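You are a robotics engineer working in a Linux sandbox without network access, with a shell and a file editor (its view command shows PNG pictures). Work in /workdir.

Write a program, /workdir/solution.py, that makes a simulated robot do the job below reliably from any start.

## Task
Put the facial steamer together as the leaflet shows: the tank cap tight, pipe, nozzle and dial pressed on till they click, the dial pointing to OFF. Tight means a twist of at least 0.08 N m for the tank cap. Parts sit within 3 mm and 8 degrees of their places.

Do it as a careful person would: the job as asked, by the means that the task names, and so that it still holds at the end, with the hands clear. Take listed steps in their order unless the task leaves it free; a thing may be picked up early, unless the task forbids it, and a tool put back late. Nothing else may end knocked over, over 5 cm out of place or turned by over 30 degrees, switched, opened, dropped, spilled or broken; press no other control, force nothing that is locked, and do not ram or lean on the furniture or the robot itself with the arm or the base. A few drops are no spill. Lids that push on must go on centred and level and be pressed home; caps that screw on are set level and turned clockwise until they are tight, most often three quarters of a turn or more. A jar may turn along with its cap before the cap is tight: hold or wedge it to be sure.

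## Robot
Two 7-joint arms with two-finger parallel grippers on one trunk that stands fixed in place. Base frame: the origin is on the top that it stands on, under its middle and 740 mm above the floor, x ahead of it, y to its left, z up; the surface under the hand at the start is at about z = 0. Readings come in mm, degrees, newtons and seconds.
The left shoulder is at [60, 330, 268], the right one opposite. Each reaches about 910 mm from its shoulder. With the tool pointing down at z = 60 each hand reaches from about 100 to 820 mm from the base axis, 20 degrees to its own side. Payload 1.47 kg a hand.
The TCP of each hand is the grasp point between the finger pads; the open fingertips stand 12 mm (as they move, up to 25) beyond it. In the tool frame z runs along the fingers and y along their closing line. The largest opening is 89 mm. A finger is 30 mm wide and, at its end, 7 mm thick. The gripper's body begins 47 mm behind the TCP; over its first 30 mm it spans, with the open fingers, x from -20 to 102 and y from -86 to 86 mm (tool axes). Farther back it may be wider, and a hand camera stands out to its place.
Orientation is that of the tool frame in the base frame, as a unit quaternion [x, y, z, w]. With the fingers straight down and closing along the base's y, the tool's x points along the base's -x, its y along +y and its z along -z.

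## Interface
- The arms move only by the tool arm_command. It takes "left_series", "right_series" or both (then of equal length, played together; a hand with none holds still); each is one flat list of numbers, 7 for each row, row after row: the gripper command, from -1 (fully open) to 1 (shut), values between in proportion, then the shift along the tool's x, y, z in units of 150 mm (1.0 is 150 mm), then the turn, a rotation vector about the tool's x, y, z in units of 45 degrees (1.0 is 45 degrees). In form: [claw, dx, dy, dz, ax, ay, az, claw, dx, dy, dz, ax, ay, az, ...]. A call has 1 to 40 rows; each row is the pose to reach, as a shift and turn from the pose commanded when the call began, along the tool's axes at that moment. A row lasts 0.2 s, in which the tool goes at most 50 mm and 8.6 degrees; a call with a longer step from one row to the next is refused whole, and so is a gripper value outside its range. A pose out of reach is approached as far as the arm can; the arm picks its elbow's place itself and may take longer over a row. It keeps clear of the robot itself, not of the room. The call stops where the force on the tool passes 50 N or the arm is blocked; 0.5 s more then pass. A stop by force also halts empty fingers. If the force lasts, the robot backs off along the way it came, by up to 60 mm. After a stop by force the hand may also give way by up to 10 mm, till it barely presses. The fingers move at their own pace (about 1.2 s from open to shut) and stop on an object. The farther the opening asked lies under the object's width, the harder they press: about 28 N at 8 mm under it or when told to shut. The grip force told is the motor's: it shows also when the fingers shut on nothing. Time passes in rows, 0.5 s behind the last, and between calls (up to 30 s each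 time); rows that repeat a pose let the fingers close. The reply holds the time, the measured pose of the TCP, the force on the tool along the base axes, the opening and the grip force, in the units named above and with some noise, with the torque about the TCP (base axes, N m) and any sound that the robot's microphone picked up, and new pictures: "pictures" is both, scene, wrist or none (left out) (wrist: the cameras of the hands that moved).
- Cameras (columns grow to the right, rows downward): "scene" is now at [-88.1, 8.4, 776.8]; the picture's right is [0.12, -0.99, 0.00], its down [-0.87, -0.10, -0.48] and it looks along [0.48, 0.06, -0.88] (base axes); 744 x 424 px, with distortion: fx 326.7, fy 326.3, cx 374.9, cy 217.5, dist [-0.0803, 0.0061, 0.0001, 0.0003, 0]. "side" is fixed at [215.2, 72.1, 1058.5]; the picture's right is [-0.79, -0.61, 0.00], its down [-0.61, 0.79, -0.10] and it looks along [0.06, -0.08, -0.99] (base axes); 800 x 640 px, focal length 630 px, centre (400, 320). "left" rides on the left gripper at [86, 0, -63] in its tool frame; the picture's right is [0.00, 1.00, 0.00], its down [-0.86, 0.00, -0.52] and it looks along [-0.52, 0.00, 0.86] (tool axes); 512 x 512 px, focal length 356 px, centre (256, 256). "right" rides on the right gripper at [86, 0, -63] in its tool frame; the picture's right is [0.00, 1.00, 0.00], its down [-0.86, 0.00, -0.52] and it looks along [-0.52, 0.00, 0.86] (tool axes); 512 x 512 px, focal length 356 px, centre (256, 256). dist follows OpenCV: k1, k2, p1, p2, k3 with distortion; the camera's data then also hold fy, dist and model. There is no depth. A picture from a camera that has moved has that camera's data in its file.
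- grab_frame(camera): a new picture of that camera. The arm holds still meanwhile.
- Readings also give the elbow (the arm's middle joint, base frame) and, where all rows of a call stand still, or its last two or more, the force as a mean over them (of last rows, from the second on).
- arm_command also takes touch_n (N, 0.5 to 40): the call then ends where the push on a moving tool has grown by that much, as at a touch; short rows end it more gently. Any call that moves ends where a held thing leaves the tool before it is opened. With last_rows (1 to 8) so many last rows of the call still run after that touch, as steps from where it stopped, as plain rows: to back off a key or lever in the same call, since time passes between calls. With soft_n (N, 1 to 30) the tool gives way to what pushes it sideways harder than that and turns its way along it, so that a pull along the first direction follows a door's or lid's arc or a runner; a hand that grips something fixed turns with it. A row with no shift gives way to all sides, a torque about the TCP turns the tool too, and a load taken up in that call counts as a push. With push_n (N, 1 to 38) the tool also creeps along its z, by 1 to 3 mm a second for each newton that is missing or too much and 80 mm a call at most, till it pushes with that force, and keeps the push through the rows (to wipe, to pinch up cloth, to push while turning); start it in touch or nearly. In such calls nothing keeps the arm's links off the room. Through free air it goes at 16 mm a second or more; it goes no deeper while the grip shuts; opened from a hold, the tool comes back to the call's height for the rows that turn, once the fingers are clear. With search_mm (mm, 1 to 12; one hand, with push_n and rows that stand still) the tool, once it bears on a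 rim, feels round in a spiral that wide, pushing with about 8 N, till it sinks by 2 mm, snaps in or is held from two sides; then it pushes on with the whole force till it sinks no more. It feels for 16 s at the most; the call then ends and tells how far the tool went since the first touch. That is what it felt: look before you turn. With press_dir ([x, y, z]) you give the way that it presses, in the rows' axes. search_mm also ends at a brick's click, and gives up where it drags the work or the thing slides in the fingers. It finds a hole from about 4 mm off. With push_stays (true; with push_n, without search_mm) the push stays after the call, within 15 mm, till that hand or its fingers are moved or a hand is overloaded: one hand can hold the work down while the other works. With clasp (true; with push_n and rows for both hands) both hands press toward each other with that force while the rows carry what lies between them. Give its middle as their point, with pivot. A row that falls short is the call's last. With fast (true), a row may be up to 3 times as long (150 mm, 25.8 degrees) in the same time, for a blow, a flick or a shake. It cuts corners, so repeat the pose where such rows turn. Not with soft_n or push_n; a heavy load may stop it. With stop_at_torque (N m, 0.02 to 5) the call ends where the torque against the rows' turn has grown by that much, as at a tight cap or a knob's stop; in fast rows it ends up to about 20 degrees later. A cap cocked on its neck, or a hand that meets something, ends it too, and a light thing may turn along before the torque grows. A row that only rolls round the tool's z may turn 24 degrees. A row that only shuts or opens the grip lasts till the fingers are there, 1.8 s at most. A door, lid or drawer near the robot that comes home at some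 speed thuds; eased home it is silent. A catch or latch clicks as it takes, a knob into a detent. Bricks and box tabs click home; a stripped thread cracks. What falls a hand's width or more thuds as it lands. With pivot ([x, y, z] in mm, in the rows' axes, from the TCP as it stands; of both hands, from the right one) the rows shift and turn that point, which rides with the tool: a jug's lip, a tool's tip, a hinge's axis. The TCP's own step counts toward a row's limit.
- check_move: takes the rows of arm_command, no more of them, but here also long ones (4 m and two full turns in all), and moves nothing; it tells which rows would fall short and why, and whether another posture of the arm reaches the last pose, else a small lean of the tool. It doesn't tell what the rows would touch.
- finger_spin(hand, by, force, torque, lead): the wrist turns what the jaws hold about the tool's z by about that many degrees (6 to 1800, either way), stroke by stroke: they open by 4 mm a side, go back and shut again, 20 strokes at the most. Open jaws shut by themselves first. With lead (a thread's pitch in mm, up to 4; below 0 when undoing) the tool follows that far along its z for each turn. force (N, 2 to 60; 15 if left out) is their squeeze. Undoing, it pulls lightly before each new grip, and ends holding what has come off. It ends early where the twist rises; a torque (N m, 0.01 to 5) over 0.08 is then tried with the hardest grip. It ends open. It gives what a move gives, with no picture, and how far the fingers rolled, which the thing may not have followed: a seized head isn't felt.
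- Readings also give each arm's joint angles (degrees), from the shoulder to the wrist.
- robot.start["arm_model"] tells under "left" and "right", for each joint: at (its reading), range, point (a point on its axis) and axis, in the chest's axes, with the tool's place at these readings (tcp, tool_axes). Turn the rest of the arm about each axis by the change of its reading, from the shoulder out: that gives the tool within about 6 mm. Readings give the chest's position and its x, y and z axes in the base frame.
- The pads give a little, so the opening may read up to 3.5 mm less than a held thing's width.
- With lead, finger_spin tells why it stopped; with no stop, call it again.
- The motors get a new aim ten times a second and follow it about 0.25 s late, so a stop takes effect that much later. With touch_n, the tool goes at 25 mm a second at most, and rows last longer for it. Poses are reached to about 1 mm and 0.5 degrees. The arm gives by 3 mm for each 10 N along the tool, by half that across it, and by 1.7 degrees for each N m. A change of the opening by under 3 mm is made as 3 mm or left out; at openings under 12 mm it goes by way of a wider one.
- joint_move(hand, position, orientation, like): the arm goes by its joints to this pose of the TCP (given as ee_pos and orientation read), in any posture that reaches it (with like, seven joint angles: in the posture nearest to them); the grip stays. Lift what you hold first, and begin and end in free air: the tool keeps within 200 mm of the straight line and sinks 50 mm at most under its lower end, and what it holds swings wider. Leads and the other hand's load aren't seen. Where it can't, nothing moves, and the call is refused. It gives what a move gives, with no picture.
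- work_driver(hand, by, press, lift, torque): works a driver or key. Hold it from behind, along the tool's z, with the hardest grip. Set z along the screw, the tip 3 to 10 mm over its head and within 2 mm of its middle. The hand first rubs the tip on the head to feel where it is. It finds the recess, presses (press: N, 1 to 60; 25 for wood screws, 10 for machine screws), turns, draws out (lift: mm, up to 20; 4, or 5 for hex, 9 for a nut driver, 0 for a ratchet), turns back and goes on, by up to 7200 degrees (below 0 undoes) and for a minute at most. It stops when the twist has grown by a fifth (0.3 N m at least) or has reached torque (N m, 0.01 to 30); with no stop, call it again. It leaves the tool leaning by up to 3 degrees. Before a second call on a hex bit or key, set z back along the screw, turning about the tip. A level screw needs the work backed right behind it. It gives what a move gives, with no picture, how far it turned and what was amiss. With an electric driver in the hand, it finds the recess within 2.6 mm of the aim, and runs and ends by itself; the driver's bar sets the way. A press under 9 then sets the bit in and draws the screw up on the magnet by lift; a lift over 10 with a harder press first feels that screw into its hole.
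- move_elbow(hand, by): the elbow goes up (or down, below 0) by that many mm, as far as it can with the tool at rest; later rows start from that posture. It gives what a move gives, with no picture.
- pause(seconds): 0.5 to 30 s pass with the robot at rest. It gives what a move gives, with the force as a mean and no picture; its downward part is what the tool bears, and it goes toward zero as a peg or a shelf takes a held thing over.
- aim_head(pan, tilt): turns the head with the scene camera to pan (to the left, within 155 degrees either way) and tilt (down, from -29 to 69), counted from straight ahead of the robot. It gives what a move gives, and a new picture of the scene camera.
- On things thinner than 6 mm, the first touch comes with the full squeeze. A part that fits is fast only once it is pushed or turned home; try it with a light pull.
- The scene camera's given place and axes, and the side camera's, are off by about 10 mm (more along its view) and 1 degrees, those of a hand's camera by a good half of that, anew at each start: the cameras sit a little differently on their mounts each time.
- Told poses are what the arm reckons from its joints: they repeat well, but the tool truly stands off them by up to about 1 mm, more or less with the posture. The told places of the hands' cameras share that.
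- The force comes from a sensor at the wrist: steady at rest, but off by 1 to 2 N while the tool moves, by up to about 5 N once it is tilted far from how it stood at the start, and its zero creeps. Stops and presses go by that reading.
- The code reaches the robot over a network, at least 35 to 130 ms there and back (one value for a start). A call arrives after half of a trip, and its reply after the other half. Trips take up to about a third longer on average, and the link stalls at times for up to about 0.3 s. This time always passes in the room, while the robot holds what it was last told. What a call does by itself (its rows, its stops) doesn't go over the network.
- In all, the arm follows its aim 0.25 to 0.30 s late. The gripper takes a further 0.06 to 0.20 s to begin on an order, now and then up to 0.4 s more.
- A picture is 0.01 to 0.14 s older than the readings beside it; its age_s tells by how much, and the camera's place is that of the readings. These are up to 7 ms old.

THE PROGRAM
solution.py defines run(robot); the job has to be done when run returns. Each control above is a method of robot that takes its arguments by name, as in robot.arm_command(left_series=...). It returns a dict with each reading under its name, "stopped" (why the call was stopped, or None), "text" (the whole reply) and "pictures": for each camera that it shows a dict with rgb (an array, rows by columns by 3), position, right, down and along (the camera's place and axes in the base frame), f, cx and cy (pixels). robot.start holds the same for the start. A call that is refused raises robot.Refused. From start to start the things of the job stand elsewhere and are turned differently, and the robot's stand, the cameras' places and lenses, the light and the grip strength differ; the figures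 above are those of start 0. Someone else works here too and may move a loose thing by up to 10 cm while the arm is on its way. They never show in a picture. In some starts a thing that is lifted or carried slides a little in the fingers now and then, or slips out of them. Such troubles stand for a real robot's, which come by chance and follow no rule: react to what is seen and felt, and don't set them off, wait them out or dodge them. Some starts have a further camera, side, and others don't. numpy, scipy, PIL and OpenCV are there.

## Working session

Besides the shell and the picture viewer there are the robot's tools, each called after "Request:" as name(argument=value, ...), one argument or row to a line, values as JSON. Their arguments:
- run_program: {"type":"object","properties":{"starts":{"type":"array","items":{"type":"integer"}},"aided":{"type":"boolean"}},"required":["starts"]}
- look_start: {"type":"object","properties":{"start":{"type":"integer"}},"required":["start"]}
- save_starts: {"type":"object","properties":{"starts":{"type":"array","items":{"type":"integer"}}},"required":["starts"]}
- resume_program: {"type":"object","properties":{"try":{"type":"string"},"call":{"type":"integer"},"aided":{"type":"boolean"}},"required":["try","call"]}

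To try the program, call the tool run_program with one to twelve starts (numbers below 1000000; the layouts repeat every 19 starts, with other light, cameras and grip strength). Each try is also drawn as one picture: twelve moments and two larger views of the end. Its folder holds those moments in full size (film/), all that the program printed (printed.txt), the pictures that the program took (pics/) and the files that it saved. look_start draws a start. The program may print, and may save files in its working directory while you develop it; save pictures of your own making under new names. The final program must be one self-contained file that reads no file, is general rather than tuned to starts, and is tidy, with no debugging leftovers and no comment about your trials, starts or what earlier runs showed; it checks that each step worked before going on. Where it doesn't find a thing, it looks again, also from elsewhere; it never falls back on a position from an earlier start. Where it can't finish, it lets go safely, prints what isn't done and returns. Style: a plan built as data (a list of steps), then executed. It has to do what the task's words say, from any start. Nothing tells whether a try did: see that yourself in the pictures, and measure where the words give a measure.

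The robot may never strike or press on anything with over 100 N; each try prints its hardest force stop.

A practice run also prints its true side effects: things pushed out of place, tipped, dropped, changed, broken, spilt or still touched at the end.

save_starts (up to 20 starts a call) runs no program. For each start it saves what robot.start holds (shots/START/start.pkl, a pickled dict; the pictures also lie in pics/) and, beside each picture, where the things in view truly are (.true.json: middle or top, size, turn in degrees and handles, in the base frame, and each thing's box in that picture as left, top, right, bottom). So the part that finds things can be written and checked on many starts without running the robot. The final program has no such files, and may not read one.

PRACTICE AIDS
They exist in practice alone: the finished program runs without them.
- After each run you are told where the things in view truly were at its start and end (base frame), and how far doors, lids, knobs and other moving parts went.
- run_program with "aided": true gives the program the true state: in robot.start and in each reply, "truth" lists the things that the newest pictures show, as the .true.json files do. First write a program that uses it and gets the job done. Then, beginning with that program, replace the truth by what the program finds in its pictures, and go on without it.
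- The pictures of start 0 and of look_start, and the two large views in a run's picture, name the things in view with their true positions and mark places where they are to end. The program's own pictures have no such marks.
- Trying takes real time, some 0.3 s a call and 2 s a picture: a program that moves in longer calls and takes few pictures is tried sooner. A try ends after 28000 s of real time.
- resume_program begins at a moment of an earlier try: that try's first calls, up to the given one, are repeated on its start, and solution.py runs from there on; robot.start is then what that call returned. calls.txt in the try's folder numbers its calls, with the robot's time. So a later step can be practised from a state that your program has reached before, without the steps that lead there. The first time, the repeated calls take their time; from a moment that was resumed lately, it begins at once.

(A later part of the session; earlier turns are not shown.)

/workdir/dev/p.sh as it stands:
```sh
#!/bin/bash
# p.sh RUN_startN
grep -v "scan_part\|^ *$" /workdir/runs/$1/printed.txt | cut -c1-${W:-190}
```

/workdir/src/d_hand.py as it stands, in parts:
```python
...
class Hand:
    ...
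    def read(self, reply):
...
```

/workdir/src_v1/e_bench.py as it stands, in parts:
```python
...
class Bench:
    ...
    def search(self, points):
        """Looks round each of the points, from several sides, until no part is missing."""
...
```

```bash
cd /workdir && for r in runs/03[01]_* runs/025_*; do echo "$r $(grep -A0 'PICK nozzle' $r/printed.txt | head -1 | cut -c15-80) | $(grep 'held nozzle' $r/printed.txt | head -1| cut -c19-100) | $(grep -A1 '== step [89].1 check_aim nozzle' $r/printed.txt | sed -n 2p | cut -c12-)"; done; for r in runs/03[01]_*; do echo "$r $(grep 'held dial' $r/printed.txt | head -1| cut -c16-100) | $(grep -A1 '== step 10.1' $r/printed.txt | sed -n 2p | cut -c12-)"; done
```

```text
runs/030_start0  right polar [ 15.6 278.4  53.1  -0.7   0.    0.    0. ] stretch 2 | before err[-0.5  0.1  0.1] -0.5 after err[-0.5  0.1  0.1] -0.5  |  [322.0, -28.0, 177.0] -78.0 0 [140.0, 214.0]
runs/030_start1  right polar [-44.3 256.9  53.1  69.9   0.    0.    0. ] stretch 1 | before err[-0.7 -0.1  0.4] -0.7 after err[-0.7 -0.1  0.4] -0.7  |  [216.0, -214.0, 177.0] -112.0 0 [139.0, 214.0]
runs/030_start10  right polar [-47.  271.2  53.1  71.1   0.    0.    0. ] stretch 1 | before err[-0.9  0.2  0.8] -0.4 after err[-0.9  0.2  0.8] -0.4  |  [247.0, -274.0, 177.0] -112.0 0 [139.0, 214.0]
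runs/030_start11  right polar [-47.1 247.4  53.1  67.9   0.   -0.   -0. ] stretch 1 | before err[-0.3 -1.   0.3] -0.3 after err[-0.3 -1.   0.3] -0.3  |  [243.0, -276.0, 178.0] -101.0 6 [138.0, 218.0]
runs/031_start12  right polar [-41.  235.3  53.1  59.9  -0.    0.   -0. ] stretch 1 | before err[ 0.1 -0.   0.1] -0.5 after err[ 0.1 -0.   0.1] -0.5  |  [234.0, -211.0, 174.0] -105.0 1 [137.0, 211.0]
runs/031_start13  right polar [-44.1 252.2  53.1  72.5  -0.    0.   -0. ] stretch 1 | before err[-0.4  0.1  0.4] -0.6 after err[-0.4  0.1  0.4] -0.6  |  [229.0, -236.0, 176.0] -110.0 0 [139.0, 214.0]
runs/031_start15  right polar [ 19.9 247.6  53.1   5.5  -0.    0.   -0. ] stretch 1 | before err[-1.1 -0.1  0.3] -0.5 after err[-1.1 -0.1  0.3] -0.5  |  [249.0, 37.0, 178.0] -87.0 6 [138.0, 218.0]
runs/031_start16  right polar [ 17.8 248.5  53.1   9.5  -0.   -0.    0. ] stretch 1 | before err[-0.4 -0.7  0. ] -0.2 after err[-0.4 -0.7  0. ] -0.2  |  [274.0, 37.0, 178.0] -92.0 3 [140.0, 217.0]
runs/031_start17  right polar [ 21.  238.   53.1  -3.3  -0.    0.   -0. ] stretch 1 | before err[-0.5  0.1 -0.7] 0.2 after err[-0.5  0.1 -0.7] 0.2  |  [218.0, 34.0, 174.0] -89.0 0 [137.0, 212.0]
runs/031_start3  right polar [ 15.2 226.1  53.1   2.2  -0.    0.   -0. ] stretch 1 | before err[-0.8 -0.1  0.4] -0.8 after err[-0.8 -0.1  0.4] -0.8  |  [255.0, -3.0, 177.0] -89.0 8 [136.0, 218.0]
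runs/031_start4  right polar [ 21.5 238.2  55.    1.    0.    8.   -0. ] stretch 1 | before err[ 0.9 -0.7  0.4] 4.2 after err[ 0.9 -0.7  0.4] 4.2  |  [253.0, 30.0, 177.0] -112.0 10 [135.0, 218.0]
runs/031_start5  right polar [ 17.3 253.4  53.1  16.5   0.   -0.    0. ] stretch 1 | before err[-0.1 -0.7 -0.4] -0.5 after err[-0.1 -0.7 -0.4] -0.5  |  [261.0, 29.0, 174.0] -88.0 0 [137.0, 211.0]
runs/031_start6  right polar [ 11.5 280.1  53.1   2.5   0.    0.    0. ] stretch 2 | before err[-0.7  0.4 -0.1] -0.3 after err[-0.7  0.4 -0.1] -0.3  |  [323.0, -31.0, 177.0] -106.0 1 [140.0, 215.0]
runs/031_start7  right polar [ 14.1 224.4  53.1   1.6  -0.   -0.   -0. ] stretch 1 | before err[-1.2 -0.2 -0.3] 0.5 after err[-1.2 -0.2 -0.3] 0.5  |  [255.0, 8.0, 176.0] -112.0 0 [139.0, 213.0]
runs/031_start8  right polar [ 19.8 254.   53.1  11.1   0.   -0.    0. ] stretch 1 | before err[-0.8 -0.4 -0.5] -0.6 after err[-0.8 -0.4 -0.5] -0.6  |  [265.0, 20.0, 174.0] -100.0 0 [137.0, 211.0]
runs/031_start9  right polar [-46.  257.7  53.1  62.4  -0.   -0.   -0. ] stretch 1 | before err[ 0.2 -0.6 -0.4] -0.7 after err[ 0.2 -0.6 -0.4] -0.7  |  [253.0, -224.0, 177.0] -96.0 1 [139.0, 214.0]
runs/025_start0  right polar [ 15.5 278.2  53.1  -0.8   0.    0.    0. ] stretch 2 | before err[-0.1 -0.8  0.1] -5.2 after err[-0.1 -0.8  0.1] -5.2  |  [321.0, -28.0, 177.0] -72.0 1 [140.0, 215.0]
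runs/025_start11  right polar [-47.1 247.3  53.1  68.    0.    0.    0. ] stretch 1 | before err[-0.1 -0.2 -0.5] -0.7 after err[-0.1 -0.2 -0.5] -0.7  |  [224.0, -286.0, 178.0] -77.0 5 [138.0, 218.0]
runs/025_start14  right polar [ 11.8 296.1  53.1  18.6  -0.    0.   -0. ] stretch 2 | before err[-2.1  0.8 -0.3] -0.2 after err[-2.1  0.8 -0.3] -0.2  |  [330.0, -17.0, 176.0] -78.0 0 [139.0, 213.0]
runs/025_start2  right polar [  8.9 297.5  53.1  25.1  -0.    0.   -0. ] stretch 2 | before err[-1.1  0.6 -0.6] -0.4 after err[-1.1  0.6 -0.6] -0.4  |  [311.0, -20.0, 174.0] -91.0 0 [137.0, 212.0]
runs/030_start0  before err[0.2 0.1 0. ] 0.7 after err[0.2 0.1 0. ] 0.7  |  [263.0, 4.0, 55.0] -79.0 0 [46.0, 63.0]
runs/030_start1  before err[-0.1 -0.6 -0.3] 0.6 after err[-0.1 -0.6 -0.3] 0.6  |  [186.0, -153.0, 55.0] -111.0 0 [46.0, 63.0]
runs/030_start10  before err[-0.2 -0.3  0. ] 0.6 after err[-0.2 -0.3  0. ] 0.6  |  [217.0, -214.0, 55.0] -113.0 0 [46.0, 63.0]
runs/030_start11  before err[ 0.2 -0.7 -0.1] 0.2 after err[ 0.2 -0.7 -0.1] 0.2  |  [205.0, -223.0, 55.0] -102.0 0 [46.0, 63.0]
runs/031_start12  before err[ 0.7  0.6 -0.1] -0.3 after err[ 0.7  0.6 -0.1] -0.3  |  [197.0, -155.0, 55.0] -106.0 0 [46.0, 63.0]
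runs/031_start13  before err[-0.4  0.2 -0.5] -0.2 after err[-0.4  0.2 -0.5] -0.2  |  [198.0, -176.0, 55.0] -111.0 0 [46.0, 63.0]
runs/031_start15  before err[-0.5 -0.2 -0.1] 0.3 after err[-0.5 -0.2 -0.1] 0.3  |  [201.0, 80.0, 55.0] -89.0 0 [46.0, 63.0]
runs/031_start16  before err[ 0.3  0.1 -0.2] -0.2 after err[ 0.3  0.1 -0.2] -0.2  |  [228.0, 83.0, 55.0] -90.0 0 [46.0, 63.0]
runs/031_start17  before err[ 0.4 -0.4 -0.3] -0.6 after err[ 0.4 -0.4 -0.3] 0.0  |  [167.0, 77.0, 55.0] -89.0 0 [46.0, 63.0]
runs/031_start3  before err[-0.2  0.1 -0.1] 0.3 after err[-0.2  0.1 -0.1] 0.3  |  [218.0, 22.0, 55.0] -93.0 0 [46.0, 63.0]
runs/031_start4  | 
runs/031_start5  before err[-0.2 -0.3 -0.3] 0.4 after err[-0.2 -0.3 -0.3] 0.4  |  [209.0, 72.0, 55.0] -89.0 0 [46.0, 63.0]
runs/031_start6  before err[-0.4  0.4 -0.4] -0.4 after err[-0.4  0.4 -0.4] -0.4  |  [287.0, 27.0, 54.0] -107.0 0 [45.0, 62.0]
runs/031_start7  before err[0.1 0.8 0.4] 0.4 after err[0.1 0.8 0.4] 0.4  |  [225.0, 68.0, 55.0] -112.0 0 [46.0, 63.0]
runs/031_start8  before err[-0.   0.1 -0.6] -0.4 after err[-0.   0.1 -0.6] -0.4  |  [223.0, 72.0, 55.0] -100.0 0 [46.0, 63.0]
runs/031_start9  before err[-0.2  0.5 -0.1] -0.6 after err[-0.2  0.5 -0.1] -0.6  |  [209.0, -174.0, 55.0] -96.0 0 [46.0, 63.0]
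```

```bash
cd /workdir && cat dev/f.py; python dev/f.py 031_start4 326:nozzle
```

```text
"""f.py RUN call[:part[:k]] ... : draws the fits made after these calls"""
import sys
UPTO='f'
exec(open('/workdir/dev/v.py').read())
L,F=load(sys.argv[1]); ims=[]
for a in sys.argv[2:]:
    n,*rest=a.split(':'); n=int(n)
    fs=[f for f in F if f[0]==n and (not rest or f[1]==rest[0]) and f[1]]
    if len(rest)>1: fs=[fs[int(rest[1])]]
    for f in fs[-6:] if len(rest)<2 else fs:
        m=max(k for k in L if k<=n and L[k][2].get('pictures'))
        v=view_of(L,m,f[3][-1],f[11])
        ims.append(label(crop(v,BY[f[1]].model,f[7],size=320),'%d %s %s %.2f/%.2f'%(n,f[1],f[2][-2:][0],f[8],f[9])))
    m=max(k for k in L if k<=n and L[k][2].get('pictures'))
    ims.append(label(cv2.resize(np.clip(255*(pic_of(L[m][2])['rgb'][::-1,::-1,::-1]/255)**.7,0,255).astype(np.uint8),(320,320),interpolation=cv2.INTER_AREA),str(m)))
sheet(ims,4)
```

```bash
cd /workdir && cat > dev/nz.py <<'EOF'
import glob,re,sys
for r in sorted(glob.glob('runs/03[01]_*')):
    t=open(r+'/printed.txt').read()
    if '== step 9.0' not in t: continue
    s=t[t.index('== step 9.0'):]; s=s[:s.index('== step 10.0')] if '== step 10.0' in s else s
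    out=[]
    for l in s.splitlines():
        m=re.match(r'\d+ t\d+ \w (\S+) \[ *(\S+) +(\S+) +([\d.]+) *\].*F\[ *(\S+) +(\S+) +([-\d.]+) *\]',l)
        if m and re.search(r'insert>|press_home>(push|feel)',m[1]):
            out.append('%s%.1f/%.0f%s'%('|' if 'feel' in m[1] else '',float(m[4]),float(m[7]),'*' if 'snap' in l else ''))
    print(r[5:],' '.join(out))
EOF
python dev/nz.py
```

```text
030_start0 |191.3/-0 189.4/5 189.0/7 |229.8/1 229.7/6 226.7/11 225.8/20 225.1/26 220.9/30*
030_start1 |190.0/-0 189.0/5 188.5/8 |229.6/1 229.4/5 226.9/12 225.8/20 225.0/25 221.3/32*
030_start10 |190.5/-0 189.2/5 188.7/7 |229.8/-0 229.6/5 227.1/12 226.1/20 222.1/24*
030_start11 |190.0/-0 189.1/5 188.7/7 |230.6/0 230.3/5 226.9/11 225.9/19 225.0/26 222.1/31*
031_start12 |190.6/-0 188.2/4 186.0/7 |227.0/0 226.8/5 226.3/13 221.9/17*
031_start13 |189.9/-0 188.7/5 188.5/7 |229.4/1 229.1/5 226.2/12 225.0/20 221.3/25*
031_start15 |190.1/1 189.1/5 188.7/7 |230.5/1 229.6/5 226.8/12 225.5/20 222.5/25 222.2/32*
031_start16 |190.4/0 189.9/5 189.4/7 |231.4/-0 230.4/5 227.3/12 226.2/20 222.3/24*
031_start17 |189.2/-0 187.9/5 185.9/6 |227.2/0 227.2/6 225.9/12 221.4/17*
031_start3 |190.7/1 189.5/5 189.0/7 |231.7/2 231.3/5 229.9/13 226.2/18 225.2/26 223.3/31 223.1/38 |204.3/2 204.3/5 207.4/0 |204.3/1 204.2/5 207.1/0 |204.2/1 204.1/5 207.1/0 |204.6/1 204.6/5 208.2/0 |204.1/1 202.1/5 205.9/1 |204.3/1 204.2/5 206.9/1 |204.3/2 204.2/5 207.6/1 |204.2/2 204.1/5 207.0/1 |204.4/1 204.3/5 |190.2/2 189.4/5 188.9/7 |230.5/2 230.3/5 227.0/11 225.7/20 223.2/25 222.4/32*
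031_start4 |191.4/0 191.1/5 190.8/7 |230.6/0 230.2/5 226.4/12 225.6/20 225.1/26 223.7/31 222.9/37 |223.9/1 223.8/6 223.6/13 223.1/20 223.0/26 222.9/32 222.7/38
031_start5 |189.2/-1 186.7/4 185.7/7 |227.1/0 227.0/6 225.8/13 221.4/19*
031_start6 |189.9/-0 189.4/6 189.2/7 |230.1/-0 229.8/5 226.5/12 225.5/20 224.8/26 220.8/32*
031_start7 |189.1/-2 188.3/5 188.0/7 |229.0/0 227.7/5 226.5/12 225.4/20 221.3/25*
031_start8 |188.9/-0 186.8/4 185.8/7 |227.0/0 226.9/6 225.9/12 221.4/18*
031_start9 |190.1/-0 189.3/5 188.5/7 |229.7/0 229.5/6 227.0/12 225.9/20 225.3/26 221.9/1*
```

```bash
cd /workdir && python dev/f.py 031_start4 342:nozzle 339:nozzle 361:nozzle && echo ok
```

```text
ok
```

View /workdir/dev/a.png

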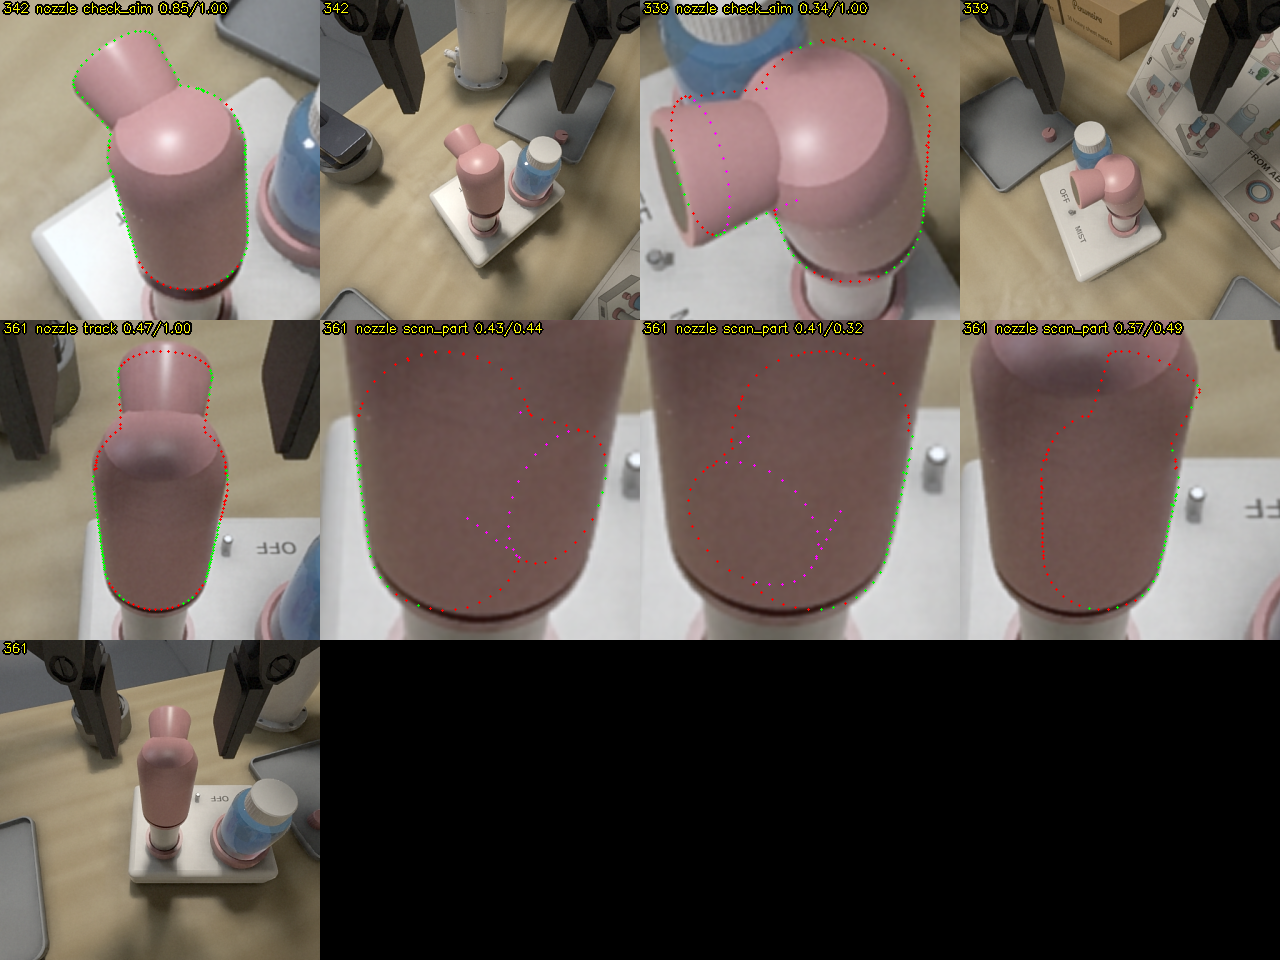

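```bash
cd /workdir && dev/p.sh 031_start3 | grep -n "== step\|TROUBLE\|PICK\|truth\|held\|put_down>feel" | sed -n 20,100p | cut -c1-170; dev/p.sh 031_start3 | grep "fit body" | awk '{print $7,$8,$9,$10}' | uniq | awk 'NR%12==0' | head -20
```

```text
189:   PICK cap left polar [-27.9 187.4  34.1 -62.1   0.    0.    0. ] stretch 112 leeway 67 tilt 0->0 purchase 10 cpu 58
213:      held cap before err[0.2 1.  0.5] after err[0.2 1.  0.5] 
223:== step 5.1 screw_down cap (call 147, cpu 59)
224:      truth [268.0, 83.0, 143.0] -174.0 0 [134.0, 151.0]
255:== step 5.2 tighten cap (call 180, cpu 60)
256:      truth [269.0, 83.0, 139.0] 156.0 0 [130.0, 147.0]
275:== step 5.3 press_home cap (call 198, cpu 60)
276:      truth [268.0, 83.0, 139.0] 148.0 0 [130.0, 147.0]
285:== step 6.0 set_on pipe (call 206, cpu 61)
286:      truth [275.0, -356.0, 54.0] -92.0 0 [4.0, 104.0]
290:   PICK pipe right polar [ -6.8 216.2 115.9   6.8   0.    0.    0. ] stretch 169 leeway 104 tilt 0->0 purchase 0 cpu 62
314:      held pipe before err[ 0.5 -0.4  0. ] after err[ 0.5 -0.4  0. ] 
322:== step 6.1 press_home pipe (call 232, cpu 63)
323:      truth [269.0, -2.0, 96.0] -35.0 0 [46.0, 146.0]
333:== step 7.0 set_on basket (call 241, cpu 64)
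334:      truth [216.0, -193.0, 18.0] -92.0 0 [4.0, 32.0]
335:   PICK basket right polar [ 41.3 207.8  48.4   3.7   0.    0.    0. ] stretch 135 leeway 96 tilt 0->0 purchase 8 cpu 65
370:   PICK basket right polar [ 41.1 207.6  48.3   3.9   0.    0.    0. ] stretch 134 leeway 96 tilt 0->0 purchase 8 cpu 73
405:   PICK basket right polar [ 41.1 207.6  48.3   3.9   0.    0.    0. ] stretch 134 leeway 96 tilt 0->0 purchase 8 cpu 81
439:   PICK basket right polar [ 41.1 207.7  48.3   3.9   0.    0.    0. ] stretch 134 leeway 96 tilt 0->0 purchase 8 cpu 89
471:   PICK basket right polar [ 41.1 207.8  48.6   3.9   0.    0.    0. ] stretch 135 leeway 96 tilt 0->0 purchase 8 cpu 96
504:   PICK basket right polar [ 41.1 207.7  48.3   3.9   0.    0.    0. ] stretch 135 leeway 96 tilt 0->0 purchase 8 cpu 104
534:   PICK basket right polar [ 41.2 207.6  48.4   3.8   0.    0.    0. ] stretch 134 leeway 96 tilt 0->0 purchase 8 cpu 112
566:   PICK basket right polar [ 41.1 207.7  48.6   3.9   0.    0.    0. ] stretch 135 leeway 96 tilt 0->0 purchase 8 cpu 120
573:!! TROUBLE the basket cannot be taken as it is needed
576:== step 7.0 set_on basket (call 404, cpu 121)
577:      truth [216.0, -193.0, 18.0] -92.0 0 [4.0, 32.0]
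601:   PICK basket right polar [ 41.2 207.7  48.4   3.8   0.    0.    0. ] stretch 135 leeway 96 tilt 0->0 purchase 8 cpu 127
633:   PICK basket right polar [ 41.1 207.7  48.5   3.9   0.    0.    0. ] stretch 135 leeway 96 tilt 0->0 purchase 8 cpu 134
668:   PICK basket right polar [ 41.1 207.7  48.5   3.9   0.    0.    0. ] stretch 135 leeway 96 tilt 0->0 purchase 8 cpu 141
702:   PICK basket right polar [ 41.2 207.7  48.5   3.8   0.    0.    0. ] stretch 135 leeway 96 tilt 0->0 purchase 8 cpu 149
734:   PICK basket right polar [ 41.2 207.6  48.5   3.8   0.    0.    0. ] stretch 134 leeway 96 tilt 0->0 purchase 8 cpu 156
767:   PICK basket right polar [ 41.2 207.7  48.5   3.8   0.    0.    0. ] stretch 135 leeway 96 tilt 0->0 purchase 8 cpu 163
802:   PICK basket right polar [ 41.2 207.8  48.4   3.8   0.    0.    0. ] stretch 135 leeway 96 tilt 0->0 purchase 8 cpu 171
832:   PICK basket right polar [ 41.1 207.8  48.6   3.9   0.    0.    0. ] stretch 135 leeway 96 tilt 0->0 purchase 8 cpu 178
839:!! TROUBLE the basket cannot be taken as it is needed
842:== step 7.0 set_on basket (call 584, cpu 180)
843:      truth [216.0, -193.0, 18.0] -92.0 0 [4.0, 32.0]
869:   PICK basket right polar [ 41.2 207.7  48.6   3.8   0.    0.    0. ] stretch 135 leeway 96 tilt 0->0 purchase 8 cpu 186
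901:   PICK basket right polar [ 41.2 207.8  48.6   3.8   0.    0.    0. ] stretch 135 leeway 96 tilt 0->0 purchase 8 cpu 194
936:   PICK basket right polar [ 41.1 207.7  48.4   3.9   0.    0.    0. ] stretch 135 leeway 96 tilt 0->0 purchase 8 cpu 202
970:   PICK basket right polar [ 41.1 207.8  48.6   3.9   0.    0.    0. ] stretch 135 leeway 96 tilt 0->0 purchase 8 cpu 210
1005:   PICK basket right polar [ 41.1 207.8  48.8   3.9   0.    0.    0. ] stretch 135 leeway 96 tilt 0->0 purchase 8 cpu 217
1037:   PICK basket right polar [ 41.2 207.9  48.7   3.8   0.    0.    0. ] stretch 135 leeway 96 tilt 0->0 purchase 8 cpu 225
1059:      held basket before err[0.2 0.3 0.5] after err[0.2 0.3 0.5] 
1068:== step 7.1 press_home basket (call 736, cpu 226)
1069:      truth [269.0, -3.0, 141.0] -77.0 0 [127.0, 155.0]
1078:== step 8.0 set_on wick (call 744, cpu 227)
1079:      truth [286.0, -201.0, 23.0] -92.0 0 [4.0, 41.0]
1080:   PICK wick right polar [ 29.7 260.4  55.8   0.3  -0.    0.   -0. ] stretch 188 leeway 74 tilt 0->0 purchase 8 cpu 228
1101:      held wick before err[-0.2 -0.4  0.1] after err[-0.2 -0.4  0.1] 
1110:== step 8.1 press_home wick (call 768, cpu 229)
1111:      truth [268.0, -2.0, 149.0] -62.0 0 [130.0, 167.0]
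1120:== step 9.0 set_on nozzle (call 776, cpu 229)
1121:      truth [270.0, -273.0, 41.0] -72.0 0 [4.0, 78.0]
1122:   PICK nozzle right polar [ 15.2 226.1  53.1   2.2  -0.    0.   -0. ] stretch 154 leeway 87 tilt 0->0 purchase 24 cpu 230
1141:      held nozzle before err[-0.8 -0.1  0.4] -0.8 after err[-0.8 -0.1  0.4] -0.8 
1150:== step 9.1 check_aim nozzle (call 800, cpu 231)
1151:      truth [255.0, -3.0, 177.0] -89.0 8 [136.0, 218.0]
1157:== step 9.2 press_home nozzle (call 804, cpu 231)
1158:      truth [255.0, -3.0, 177.0] -89.0 8 [136.0, 218.0]
1171:!! TROUBLE the nozzle does not go home
1175:== step 9.0 set_on nozzle (call 818, cpu 232)
1176:      truth [257.0, -3.0, 169.0] -89.0 6 [129.0, 209.0]
1177:   PICK nozzle right polar [ 57.5 388.5 180.2 -57.4   0.   -0.    0. ] stretch 351 leeway 119 tilt 0->0 purchase 24 cpu 232
1201:      held nozzle before mid err[ 6.5 -0.3 -5. ] TILT6/0 after mid err[ 6.5 -0.3 -5. ] TILT6/0 
1231:!! TROUBLE the nozzle does not enter its seat
1238:885 t1504 r back_off>put_down>feel [ 244.2 -238.5   53.1] yaw-149 j7 23 F[0.6 0.2 1.4] T[-0.06, 0.12, 0.02] w40.0  ["stopped in row 16 (right hand): the force on the
1257:== step 9.0 set_on nozzle (call 903, cpu 238)
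1258:      truth [241.0, -239.0, 41.0] -61.0 0 [4.0, 78.0]
1259:   PICK nozzle right polar [ 26.7 211.7  53.4   2.3   0.    0.   -0. ] stretch 139 leeway 101 tilt 0->0 purchase 24 cpu 238
1276:      held nozzle before err[-0.3  0.1  0.4] -0.8 after err[-0.3  0.1  0.4] -0.8 
1285:== step 9.1 check_aim nozzle (call 925, cpu 239)
1286:      truth [264.0, -23.0, 177.0] -90.0 7 [137.0, 218.0]
1292:== step 9.2 press_home nozzle (call 929, cpu 239)
1293:      truth [264.0, -23.0, 177.0] -90.0 7 [137.0, 218.0]
1307:== step 10.0 set_on dial (call 942, cpu 240)
1308:      truth [295.0, 247.0, 13.0] -150.0 0 [4.0, 21.0]
1312:   PICK dial left polar [-18.8 248.2  35.2 115.6  -0.  -15.   -0. ] stretch 152 leeway 42 tilt 0->0 purchase 9 cpu 241
1334:      held dial before err[-0.2  0.1 -0.1] 0.3 after err[-0.2  0.1 -0.1] 0.3 
1342:== step 10.1 check_aim dial (call 969, cpu 242)
37.5 -11.8] moved[ 3.
47.3 -2.2] moved[-1.4 2.5
41.3 0.1] moved[-0.1 -0.1
41.3 -0.1] moved[-0.1 -0.2
41.3 -0. ] moved[
21.4 -0.1] moved[ 0.7
```

```bash
cd /workdir && dev/p.sh 031_start3 | sed -n '335,368p' | grep -v "move \[\|feel \[" | cut -c1-170;  python dev/f.py 031_start3 246:basket 248:basket; dev/p.sh 031_start3 | sed -n '1177,1212p' | cut -c1-170
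```

```text
   PICK basket right polar [ 41.3 207.8  48.4   3.7   0.    0.    0. ] stretch 135 leeway 96 tilt 0->0 purchase 8 cpu 65
246 LOOK r set_on>take>pick>come_over>look [ 216.1 -192.1  209.5]
      fit nozzle track_round>track>fit_part 0.99/1.00 e62 at[ 278.6 -270.8    4. ] moved[ 0.6 -0.4  0. ] err[ 0.1 -0.5  0. ] 0.1
      fit basket track_round>track>fit_part 0.81/1.00 e24 at[ 216.5 -193.4    4. ] moved[ 0.3 -0.6  0. ] err[ 0.5 -0.4  0. ]
      fit wick track_round>track>fit_part 0.97/1.00 e23 at[ 286.4 -201.1    4. ] moved[ 0.4 -0.4  0. ] err[ 0.4 -0.1  0. ]
249 LOOK r set_on>take>hunt>overlook>look [ 299.5 -118.7  294.8]
      fit basket take>hunt>fit_part 0.41/0.91 e-6 at[269.6  -2.7 127.1] moved[ 0.7 -0.2  0. ] err[ 53.6 190.3 123.1]
      fit basket take>hunt>fit_part 0.27/0.91 e-9 at[270.3  -3.1 131.1] moved[ 1.4 -0.5  0. ] err[ 54.3 189.9 127.1]
      fit basket take>hunt>fit_part 0.13/0.90 e-23 at[268.   -3.  135.1] moved[-0.8 -0.5  0. ] err[ 52.  190.  131.1]
      fit basket take>hunt>fit_part 0.11/0.91 e-24 at[270.1  -2.4 139.1] moved[1.2 0.1 0. ] err[ 54.1 190.6 135.1]
      fit basket take>hunt>fit_part 0.19/1.00 e-26 at[269.8  -2.7 143.1] moved[ 0.9 -0.1  0. ] err[ 53.8 190.3 139.1]
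253 LOOK r set_on>take>hunt>study>overlook>look [ 233.6 -206.3  149.8]
258 LOOK r set_on>take>hunt>study>overlook>look [ 233.  -178.3  150.3]
264 LOOK r set_on>take>hunt>study>overlook>look [ 205.9 -174.1  149.9]
      fit basket hunt>study>fit_part 0.93/1.00 e120 at[ 216.4 -193.4    3.8] moved[-0.4 -0.6 -0.2] err[ 0.4 -0.4 -0.2]
      fit basket hunt>study>fit_part 0.93/1.00 e120 at[ 216.4 -193.4    3.8] moved[-0.4 -0.6 -0.2] err[ 0.4 -0.4 -0.2]
      fit basket hunt>study>fit_part 0.93/1.00 e120 at[ 216.4 -193.4    3.8] moved[-0.4 -0.6 -0.2] err[ 0.4 -0.4 -0.2]
      fit basket hunt>study>fit_part 0.22/1.00 e-48 at[ 225.5 -186.5   14.3] moved[1.3 0.2 3. ] err[ 9.5  6.5 10.3]
      fit basket hunt>study>fit_part 0.18/1.00 e-77 at[ 218.8 -193.9   32.9] moved[ 2.  -1.1  0.9] err[ 2.8 -0.9 28.9]
      fit basket hunt>study>fit_part 0.18/1.00 e-76 at[ 218.7 -193.8   32.6] moved[ 2.  -1.1  0.6] err[ 2.7 -0.8 28.6]
      fit basket hunt>study>fit_part 0.18/1.00 e-77 at[ 218.8 -194.    32.8] moved[ 2.  -1.2  0.8] err[ 2.8 -1.  28.8]
      fit basket hunt>study>fit_part 0.21/0.92 e-41 at[ 205.7 -203.2   11.5] moved[2.7 1.7 2. ] err[-10.3 -10.2   7.5]
   PICK nozzle right polar [ 57.5 388.5 180.2 -57.4   0.   -0.    0. ] stretch 351 leeway 119 tilt 0->0 purchase 24 cpu 232
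821 t1419 r set_on>take>pick>come_over>fly>rise>move [281.4  -3.4 230.1] yaw-180 j7 68 F[ 0.3 -0.2  1. ] T[0.02, 0.08, 0.02] w46.9  
822 t1420 r set_on>take>pick>come_over>fly>move [268.1  -2.  230.4] yaw-180 j7 62 F[ 0.4 -0.2  0.9] T[0.01, 0.05, 0.02] w53.7  
823 LOOK r set_on>take>pick>come_over>look [268.1  -1.9 230.5]
      fit nozzle track_round>track>fit_part 0.61/1.00 e28 at[264.6  -2.9 131.1] moved[-4.2 -0.5  0. ] mid err[ 7.6  0.1 -4.9] TILT6/0
824 t1422 r set_on>take>pick>come_over>lower>move [264.   -3.2 247.3] yaw-178 j7 61 F[ 0.5 -0.2  0.8] T[0.02, 0.08, 0.01] w53.7  
825 t1423 r set_on>take>pick>come_over>lower>feel [264.2  -3.2 247.1] yaw-178 j7 61 F[ 0.6 -0.2  0.8] T[0.01, 0.09, 0.01] w53.7  
826 LOOK r set_on>take>pick>come_over>look [264.2  -3.2 247.1]
      fit nozzle track_round>track>fit_part 0.68/1.00 e37 at[263.8  -3.3 131.1] moved[-0.8 -0.4  0. ] mid err[ 6.8 -0.3 -4.9] TILT6/0
827 t1427 r set_on>take>pick>lower>feel [264.2  -2.6 180.5] yaw-178 j7 60 F[0.8 0.1 1. ] T[-0.02, 0.11, 0.02] w53.7  
828 t1429 r set_on>take>pick>set_opening [264.2  -3.  180.4] yaw-178 j7 60 F[ 0.7 -1.2  1.3] T[-0.07, 0.11, 0.02] w40.0  
829 t1430 r set_on>take>pick>feel [264.6  -3.2 194.9] yaw-178 j7 60 F[ 0.2  0.2 -8.5] T[-0.1, 0.18, 0.04] w40.0  
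831 t1431 r set_on>bring>fly>rise>move [265.2  -3.4 248.7] yaw-178 j7 61 F[ 0.6 -0.2  0.4] T[0.01, 0.1, 0.02] w40.0  
832 t1432 r set_on>bring>fly>move [268.9  -2.4 248.5] yaw-179 j7 61 F[ 0.5 -0.4  0.5] T[0.04, 0.07, 0.02] w40.0  
833 LOOK r set_on>bring>look [268.8  -2.4 248.5]
      fit body set_on>bring>see_body 0.07/0.95 e-156 at[247.   41.3  -0. ] moved[ 0.3 -0.3 -0. ] err[-8.  19.3 -0. ] 0.8
      fit body bring>see_body>scan_body 0.77/0.98 e184 at[255.1  21.6  -0.1] moved[ 2.5 -2.  -0.1] err[ 0.1 -0.4 -0.1] 0.4
      fit body bring>see_body>scan_body 0.21/0.92 e-82 at[242.4  28.8  -0.5] moved[ 1.8 -0.7 -0.5] err[-12.6   6.8  -0.5] -10.6
      fit body bring>see_body>scan_body 0.10/0.99 e-151 at[261.4  32.1   0.2] moved[-0.2 -0.5  0.2] err[ 6.4 10.1  0.2] -5.5
835 t1436 r set_on>bring>fly>move [276.9 -22.1 247.9] yaw-180 j7 61 F[0.3 0.  0.5] T[-0.02, 0.05, 0.01] w40.0  
836 LOOK r set_on>bring>look [276.9 -21.9 247.9]
      fit body set_on>bring>see_body 0.75/0.95 e165 at[255.1  21.9  -0.1] moved[-0.1  0.3 -0.1] err[ 0.1 -0.1 -0.1] 0.4
837 t1438 r set_on>bring>lower>feel [277.1 -22.7 229.6] yaw-180 j7 60 F[0.4 0.3 0.4] T[-0.07, 0.06, 0.02] w40.0  
838 LOOK r set_on>bring>look [276.9 -22.3 230.3]
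      held nozzle before mid err[ 6.5 -0.3 -5. ] TILT6/0 after mid err[ 6.5 -0.3 -5. ] TILT6/0 
      fit body set_on>bring>see_body 0.77/0.92 e173 at[254.8  21.8  -0. ] moved[-0.2 -0.  -0. ] err[-0.2 -0.2 -0. ] 0.3
      fit stack set_on>bring>see_seat 0.76/0.66 e48 at[254.8  21.8  -0. ] moved[-0. -0.  0.] 
839 t1441 r set_on>bring>move [276.3 -22.1 225.8] yaw-180 j7 60 F[ 0.7 -0.1  0.4] T[0.0, 0.11, 0.02] w40.0  
840 t1445 r set_on>insert>feel [276.8 -22.  204.3] yaw-180 j7 60 F[ 0.6 -0.1  1.6] T[-0.01, 0.1, 0.02] w40.0  ["stopped in row 16 (right hand): the force on the tool chan
841 t1447 r set_on>insert>push [277.1 -21.9 204.3] yaw-180 j7 60 F[-0.  -0.5  5. ] T[-0.03, 0.19, 0.02] w40.0 {'push_n': 6} 
842 t1448 r set_on>insert>move [275.7 -21.9 207.4] yaw-180 j7 60 F[0.6 0.  0.4] T[-0.02, 0.09, 0.01] w40.0  
843 t1449 r set_on>insert>feel [275.8 -22.5 204.3] yaw-180 j7 60 F[0.5 0.  1.1] T[-0.02, 0.09, 0.02] w40.0  ["stopped in row 5 (right hand): the force on the tool changed
844 t1451 r set_on>insert>push [276.  -22.1 204.2] yaw-180 j7 60 F[-0.3 -1.5  5. ] T[-0.1, 0.18, 0.03] w40.0 {'push_n': 6} 
845 t1452 r set_on>insert>move [276.9 -23.1 207.1] yaw-180 j7 60 F[0.5 0.  0.3] T[-0.02, 0.07, 0.01] w40.0  
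846 t1454 r set_on>insert>feel [277.1 -23.  204.2] yaw-180 j7 59 F[ 0.6 -0.1  1.1] T[0.0, 0.09, 0.01] w40.0  ["stopped in row 4 (right hand): the force on the tool change
847 t1456 r set_on>insert>push [277.3 -22.7 204.1] yaw-180 j7 59 F[-0.2 -1.5  5.1] T[-0.09, 0.19, 0.02] w40.0 {'push_n': 6} 
```

```bash
cd /workdir && cat src/c_vision.py
```

```text
# ----------------------------------------------------------------------------
# Seeing: a thing's edges are projected into a picture and compared with it
# ----------------------------------------------------------------------------

CHANNELS = np.array([(0.33, 0.33, 0.33), (1.5, -2.1, 0.6), (0.3, 0.9, -1.2)], np.float32)  # light, red, yellow
HUES = {"yellow": (0, 0, 1), "green": (0, -1, 0), "blue": (0, -0.5, -0.85), "pink": (0, 1, 0),
        "dark": (-1, 0, 0), "grey": (0, 0, -1)}     # how the channels differ from those of what is round it
SHADES = {"yellow": (0.09, 0.94), "green": (-0.86, 0.29), "blue": (-0.22, -0.52), "pink": (0.47, 0.08),
          "dark": (0, 0), "white": (0, 0)}          # red and yellow as shares of the light
CLEAR_EDGE = 0.035  # the change per pixel, as a share of the brightness
NOISE_FLOOR = 100   # the least brightness that counts, in units of the picture's noise
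DIRECTIONS = 16
SCAN_POINTS = 70


def told_camera(picture):
    camera = np.eye(4)
    camera[:3, :3] = Rotation.from_matrix(np.c_[picture["right"], picture["down"], picture["along"]]).as_matrix()
    camera[:3, 3] = picture["position"]
    return camera


class View:
    """A picture without distortion or colour cast, the pose of its camera, and the scene of the hand that bears it."""

    def __init__(self, picture, camera, white=1.0, own=()):
        self.camera, self.eye, self.own = camera, camera[:3, 3], list(own)
        self.focal = np.array([picture["f"], picture.get("fy", picture["f"])])
        self.centre = np.array([picture["cx"], picture["cy"]]) - 0.5
        rgb = (np.asarray(picture["rgb"]) / white).astype(np.float32)
        if "dist" in picture:
            lens = np.eye(3)
            lens[:2] = np.c_[np.diag(self.focal), self.centre]
            rgb = cv2.undistort(rgb, lens, np.asarray(picture["dist"], float))
        self.colours = cv2.GaussianBlur(rgb @ CHANNELS.T, (0, 0), 0.6)
        self.size = np.array(rgb.shape[1::-1])
        red = self.colours[..., 1]
        self.noise = float(np.median(np.abs(red - cv2.GaussianBlur(red, (0, 0), 1.5))))

    def depth(self, points):
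        return (points - self.eye) @ self.camera[:3, 2]

    def scale(self, point):
        """The size of a pixel at this point."""
        return max(float(self.depth(point)), 60.0) / self.focal[0]

    def project(self, points):
        local = (points - self.eye) @ self.camera[:3, :3]
        return local[..., :2] / np.maximum(local[..., 2:], 1.0) * self.focal + self.centre

    def rays(self, pixels):
        return np.c_[(pixels - self.centre) / self.focal, np.ones(len(pixels))] @ self.camera[:3, :3].T

    def shows(self, pixels, margin=4):
        return ((pixels >= margin) & (pixels < self.size - margin)).all(axis=-1)

    def sample(self, pixels):
        at = [pixels[..., 1], pixels[..., 0]]
        return np.stack([map_coordinates(self.colours[..., k], at, order=1, mode="nearest") for k in range(3)], -1)

    def colour(self, points):
        """The usual colour in each group of points."""
        return np.median(self.sample(self.project(points)), axis=-2)

    def tinted(self, points, tints):
        """Whether each group of points has one of these tints."""
        colour = self.colour(points)
        shade = colour[..., 1:] / (colour[..., :1] + 5)
        return np.any([np.linalg.norm(shade - SHADES[tint], axis=-1) < 0.25 + 0.35 * math.hypot(*SHADES[tint])
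                       for tint in tints], axis=0)


@dataclass
class Outline:
    """The edges of a thing that a view should show."""
    points: np.ndarray      # in the thing's frame
    normals: np.ndarray     # in the picture, away from the side that has the hue
    hues: np.ndarray        # the colour that falls off along the normal; zero where it is not known
    rim: np.ndarray         # whether the edge parts two solids, or one from the background
    trust: np.ndarray
    shown: float            # the share of its edges that are neither hidden nor outside the picture


def outline(view, model, where, others=(), spacing=4.0):
    """The outline of a model at a pose, behind the other things of a scene, with a point every few pixels."""
    scene, step = placed(model, where), spacing * view.scale(where[:3, 3])
    others = [item for item in others if all(item[0] is not solid for solid, _ in model)]
    pieces = []
    for solid, frame in scene:
        along, direction = solid.lines(apply(inverse(frame), view.eye), step)
        pieces.append((apply(frame, along), apply(frame, along + 0.1 * direction),
                       np.full(len(along), solid.trust), np.full(len(along), solid.smooth)))
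    points, ahead, trust, smooth = map(np.concatenate, zip(*pieces))
    pixels, depth = view.project(points), view.depth(points)
    normals = (view.project(ahead) - pixels)[:, ::-1] * (1, -1)
    normals /= np.linalg.norm(normals, axis=1, keepdims=True) + 1e-9
    depths, tints = (found.reshape(3, -1) for found in
                     cast(scene, view.eye, view.rays(np.vstack([pixels, pixels - normals, pixels + normals]))))
    rim, hues, flip = tints[1] != tints[2], np.zeros((len(points), 3)), np.zeros(len(points), bool)
    facing = (depths[0] > depth - 1.0) & (rim | ~smooth)
    keep = facing & view.shows(pixels) & (cast(others, view.eye, view.rays(pixels))[0] > depth - 1.0)
    for tint, hue in reversed(HUES.items()):
        tinted = rim & (tints[1:] == tint).any(axis=0)
        hues[tinted], flip[tinted] = hue, tints[2, tinted] == tint
    normals[flip] *= -1
    return Outline(apply(inverse(where), points[keep]), normals[keep], hues[keep], rim[keep], trust[keep],
                   keep.sum() / max(facing.sum(), 1))


def edge_strength(fall, hues):
    """How strongly a fall of colour across an edge speaks for it."""
    plain = np.linalg.norm(fall, axis=-1)
    return np.where(hues.any(axis=-1), np.maximum(0.15 * plain + (fall * hues).sum(axis=-1), 0), plain)


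def find_edges(view, shape, where, reach):
    """For each point of an outline, how far along its normal the picture has an edge, and how clear it is."""
    pixels = view.project(apply(where, shape.points))
    steps = np.arange(-reach - 1.5, reach + 1.6, 0.5)
    across = pixels[:, None] + steps[:, None] * shape.normals[:, None]
    along = shape.normals[:, None, ::-1] * (1, -1)
    profile = sum(view.sample(across + shift * along) for shift in (-1.2, 0, 1.2)) / 3
    light = np.maximum(profile[..., :1].mean(axis=1, keepdims=True) + 20, NOISE_FLOOR * view.noise)
    fall = (profile[:, :-4] - profile[:, 4:]) / (2 * light)
    beyond = profile[:, -3:].mean(axis=1, keepdims=True)
    fall[..., 1:] -= fall[..., :1] * beyond[..., 1:] / (beyond[..., :1] + 5)  # a shadow changes no hue
    strength = edge_strength(fall, shape.hues[:, None])
    before, middle, after = strength[:, :-2], strength[:, 1:-1], strength[:, 2:]
    peaks = np.where((middle >= before) & (middle > after), middle, 0)
    pick = np.arange(len(pixels)), (peaks * np.exp(-(steps[3:-3] / reach) ** 2)).argmax(axis=1)
    bend = np.minimum(before[pick] - 2 * middle[pick] + after[pick], -1e-9)
    offsets = steps[3:-3][pick[1]] + np.clip(0.25 * (before[pick] - after[pick]) / bend, -0.25, 0.25)
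    return offsets, np.tanh(peaks[pick] / CLEAR_EDGE) ** 2


class Match:
    """The edges that one view shows of a thing, as lines on which the points of its outline should lie."""

    def __init__(self, view, model, where, others=(), reach=3.0):
        self.view, self.shape = view, outline(view, model, where, [*others, *view.own])
        offsets, clearness = find_edges(view, self.shape, where, reach)
        self.lines = self.across(where) + offsets
        self.weights = clearness * self.shape.trust * np.where(self.shape.rim, 1.0, 0.5)
        self.hits = clearness * (np.abs(offsets) < 0.7 + 0.3 / self.shape.trust / view.scale(where[:3, 3]))

    def across(self, where):
        return (self.view.project(apply(where, self.shape.points)) * self.shape.normals).sum(axis=1)

    def misfit(self, where, scatter):
        """Residuals in units of their scatter, with the far ones played down."""
        error = (self.across(where) - self.lines) / scatter
        return np.sqrt(self.weights * np.log1p(error ** 2)) * np.sign(error)

    def support(self):
        """The share of the outline, and of its rim above all, that has a clear edge close by."""
        counts = self.shape.trust * np.where(self.shape.rim, 1.0, 0.15)
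        return float(counts @ self.hits / (counts.sum() + 1e-6))

    def evidence(self):
        """Grows with each edge that is found and falls with each that is not; tells look-alikes apart."""
        return float(self.shape.trust @ (self.hits - 0.4))


@dataclass
class Sighting:
    pose: np.ndarray
    support: float
    shown: float
    evidence: float


def nudged(where, change):
    """The pose after a shift and a turn about its origin, both along the base axes."""
    return pose(where[:3, 3] + change[:3], change[3:]) @ pose(-where[:3, 3]) @ where


def refine(views, model, guess, others, slack, reach=4.0):
    """The pose near guess that fits the views best; slack tells how unsure each of its six measures is."""
    slack = np.array(slack, float)
    spread = np.diag(slack)[:, slack > 0]
    change, where = np.zeros(spread.shape[1]), guess

    def residuals(trial, matches, scatter):
        moved = nudged(guess, spread @ trial)
        return np.concatenate([match.misfit(moved, scatter) for match in matches] + [trial])

    for pixels in (reach, reach, (reach + 2) / 2, 2.0):
        matches = [Match(view, model, where, others, pixels) for view in views]
        change = least_squares(residuals, change, args=(matches, pixels / 4), max_nfev=8).x
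        where = nudged(guess, spread @ change)
    matches = [Match(view, model, where, others) for view in views]
    shown = np.array([match.shape.shown for match in matches])
    support = shown @ [match.support() for match in matches] / (shown.sum() + 1e-6)
    return Sighting(where, float(support), float(shown.max()), sum(match.evidence() for match in matches))


class EdgeMaps:
    """A shrunken picture's answer to edges of each direction and hue that lie within a pixel of each place."""

    def __init__(self, view, shrink):
        self.view, self.shrink = view, shrink
        small = cv2.resize(view.colours, None, fx=1 / shrink, fy=1 / shrink, interpolation=cv2.INTER_AREA)
        light = np.maximum(small[..., :1], 0) + 20
        relative = np.dstack([np.log(light), small[..., 1:] / light])
        self.slopes = [cv2.Sobel(relative, cv2.CV_32F, *order, scale=1 / 8) for order in ((1, 0), (0, 1))]
        self.maps = {}

    def answer(self, hue, direction):
        if (hue, direction) not in self.maps:
            cos, sin, _ = heading(direction * 360 / DIRECTIONS).astype(np.float32)
            (x, y), colour = self.slopes, np.array(hue, np.float32)
            along = sin * x - cos * y
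            strength = (edge_strength(-cos * x - sin * y, colour)
                        - (edge_strength(along, colour) + edge_strength(-along, colour)) / 2)
            answer = cv2.dilate(np.tanh(np.maximum(strength, 0) / (2 * CLEAR_EDGE)), np.ones((3, 3)))
            self.maps[hue, direction] = np.pad(answer, 1)
        return self.maps[hue, direction]

    def score(self, shape, rest, spots):
        """The mean answer to a sample of the outline's points, with the thing on each of the spots."""
        counts = np.cumsum(np.sqrt(shape.trust) * np.where(shape.rim, 1.0, 0.3))
        sample = np.searchsorted(counts, (np.arange(SCAN_POINTS) + 0.5) / SCAN_POINTS * counts[-1])
        limit = np.array(self.slopes[0].shape[1::-1]) + 1
        pixels = self.view.project(apply(rest, shape.points[sample])[:, None] + spots)
        cells = np.clip((pixels + 0.5) / self.shrink + 1, 0, limit).astype(int)
        total = sum(self.answer(tuple(hue), round(bearing(normal) * DIRECTIONS / 360) % DIRECTIONS)[at[:, 1], at[:, 0]]
                    for at, normal, hue in zip(cells, shape.normals[sample], shape.hues[sample]))
        return total / SCAN_POINTS * shape.shown


def turns(rest, sweep, step, arm):
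    """A rest turned through a sweep of yaws, so finely that a point at arm's length moves by little over a step."""
    count = max(1, math.ceil(sweep / math.degrees(1.5 * step / arm)))
    return [spun(sweep * ((k + 0.5) / count - 0.5)) @ rest for k in range(count)]


def scan(view, thing, rests, spots, step, count=3):
    """The few likeliest poses of a thing that has one of the rests on one of the spots."""
    spots = spots[view.shows(view.project(spots)) & (view.depth(spots) > 60)]
    if not len(spots):
        return []
    scale = view.scale(np.median(spots, axis=0))
    maps = EdgeMaps(view, max(1.0, step / scale / 2))
    spacing = max(3.0, (thing.radius + thing.height / 3) / scale / 6)
    tiles = np.unique(spots[:, :2] // (0.3 * scale * view.focal[0]), axis=0, return_inverse=True)[1].ravel()
    scores = np.zeros((len(rests), len(spots)))
    for tile, (row, rest) in product(range(tiles.max() + 1), enumerate(rests)):
        members = tiles == tile
        shape = outline(view, thing.model, shifted(rest, spots[members].mean(axis=0)), spacing=spacing)
        if shape.shown > 0.4:
            scores[row, members] = maps.score(shape, rest, spots[members])
    found = []
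    while len(found) < count and scores.max() > 0.25:
        row, column = np.unravel_index(scores.argmax(), scores.shape)
        found.append(shifted(rests[row], spots[column]))
        similar = [alike(rests[row], rest, math.inf, 40) for rest in rests]
        scores[np.ix_(similar, np.linalg.norm(spots - spots[column], axis=1) < 4 * step)] = 0
    return found


def solve_mount(shots, mount):
    """Where a camera sits on its wrist, from views of the body at rest.

    Each shot holds a view, the wrist's pose and the body's pose as that view alone gave it.
    Returns the mount, the body's pose and the least support that any view gives them.
    """
    spread = np.array([8, 8, 8, 0.8, 0.8, 0.8, 50, 50, 20])
    views, wrists, poses = zip(*shots)
    last = poses[-1]

    def unpack(change):
        x, y, yaw = (change * spread)[6:]
        return (mount @ pose(*(change * spread)[:6].reshape(2, 3)),
                upright(last[0, 3] + x, last[1, 3] + y, 0, bearing(last[:, 0]) + yaw))

    def seen_as(change):
        seat, body = unpack(change)
        return [view.camera @ inverse(wrist @ seat) @ body for view, wrist in zip(views, wrists)]

    def residuals(change, matches, scatter):
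        return np.concatenate([m.misfit(where, scatter) for m, where in zip(matches, seen_as(change))] + [change])

    change = np.zeros(len(spread))
    for pixels, scatter in ((3, 8.0), (4, 1.0), (2, 0.5), (2, 0.4)):
        matches = [Match(view, BODY.model, where, reach=pixels) for view, where in zip(views, poses)]
        change = least_squares(residuals, change, args=(matches, scatter), max_nfev=15).x
        poses = seen_as(change)
    return (*unpack(change), min(Match(view, BODY.model, where).support() for view, where in zip(views, poses)))


def read_mark(view, dial):
    """The dial's pose, turned so that the dark line on its top lies along its -x; None if the line is not plain."""
    top = dial @ pose(UP * DIAL.height)
    rim = apply(top, circle(DIAL.radius - 2, 0, 4)[0])
    rays = rim - view.eye
    steep = -rays[:, 2] > 0.5 * np.linalg.norm(rays, axis=1)
    if not (steep & view.shows(view.project(rim)) & (cast(view.own, view.eye, rays)[0] > 0.99)).all():
        return None

    def levels(frame, points):
        return np.log(np.maximum(view.sample(view.project(apply(frame, points))) @ (1.0, 0.4, 0.0), 0) + 10)

    angles, radii, offsets = np.arange(0, 360, 2.0), np.arange(2.5, 9.6, 0.5), np.arange(-3, 3.1, 0.25)
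    round_top = levels(top, [[-heading(angle) * radius for radius in radii[3:]] for angle in angles]).mean(axis=1)
    dip = np.minimum(np.roll(round_top, 14), np.roll(round_top, -14)) - round_top
    if dip.max() < 0.12:
        return None
    yaw = angles[dip.argmax()]
    strip = levels(top @ spun(yaw), [[(-radius, -offset, 0) for offset in offsets] for radius in radii])
    dark = np.linspace(strip[:, 0], strip[:, -1], len(offsets)).T - strip
    weights = np.maximum(dark - dark.max(axis=1, keepdims=True) / 3, 1e-6)
    slope = np.polyfit(radii, weights @ offsets / weights.sum(axis=1), 1)[0]
    return dial @ spun(yaw + math.degrees(math.atan(slope)))
```

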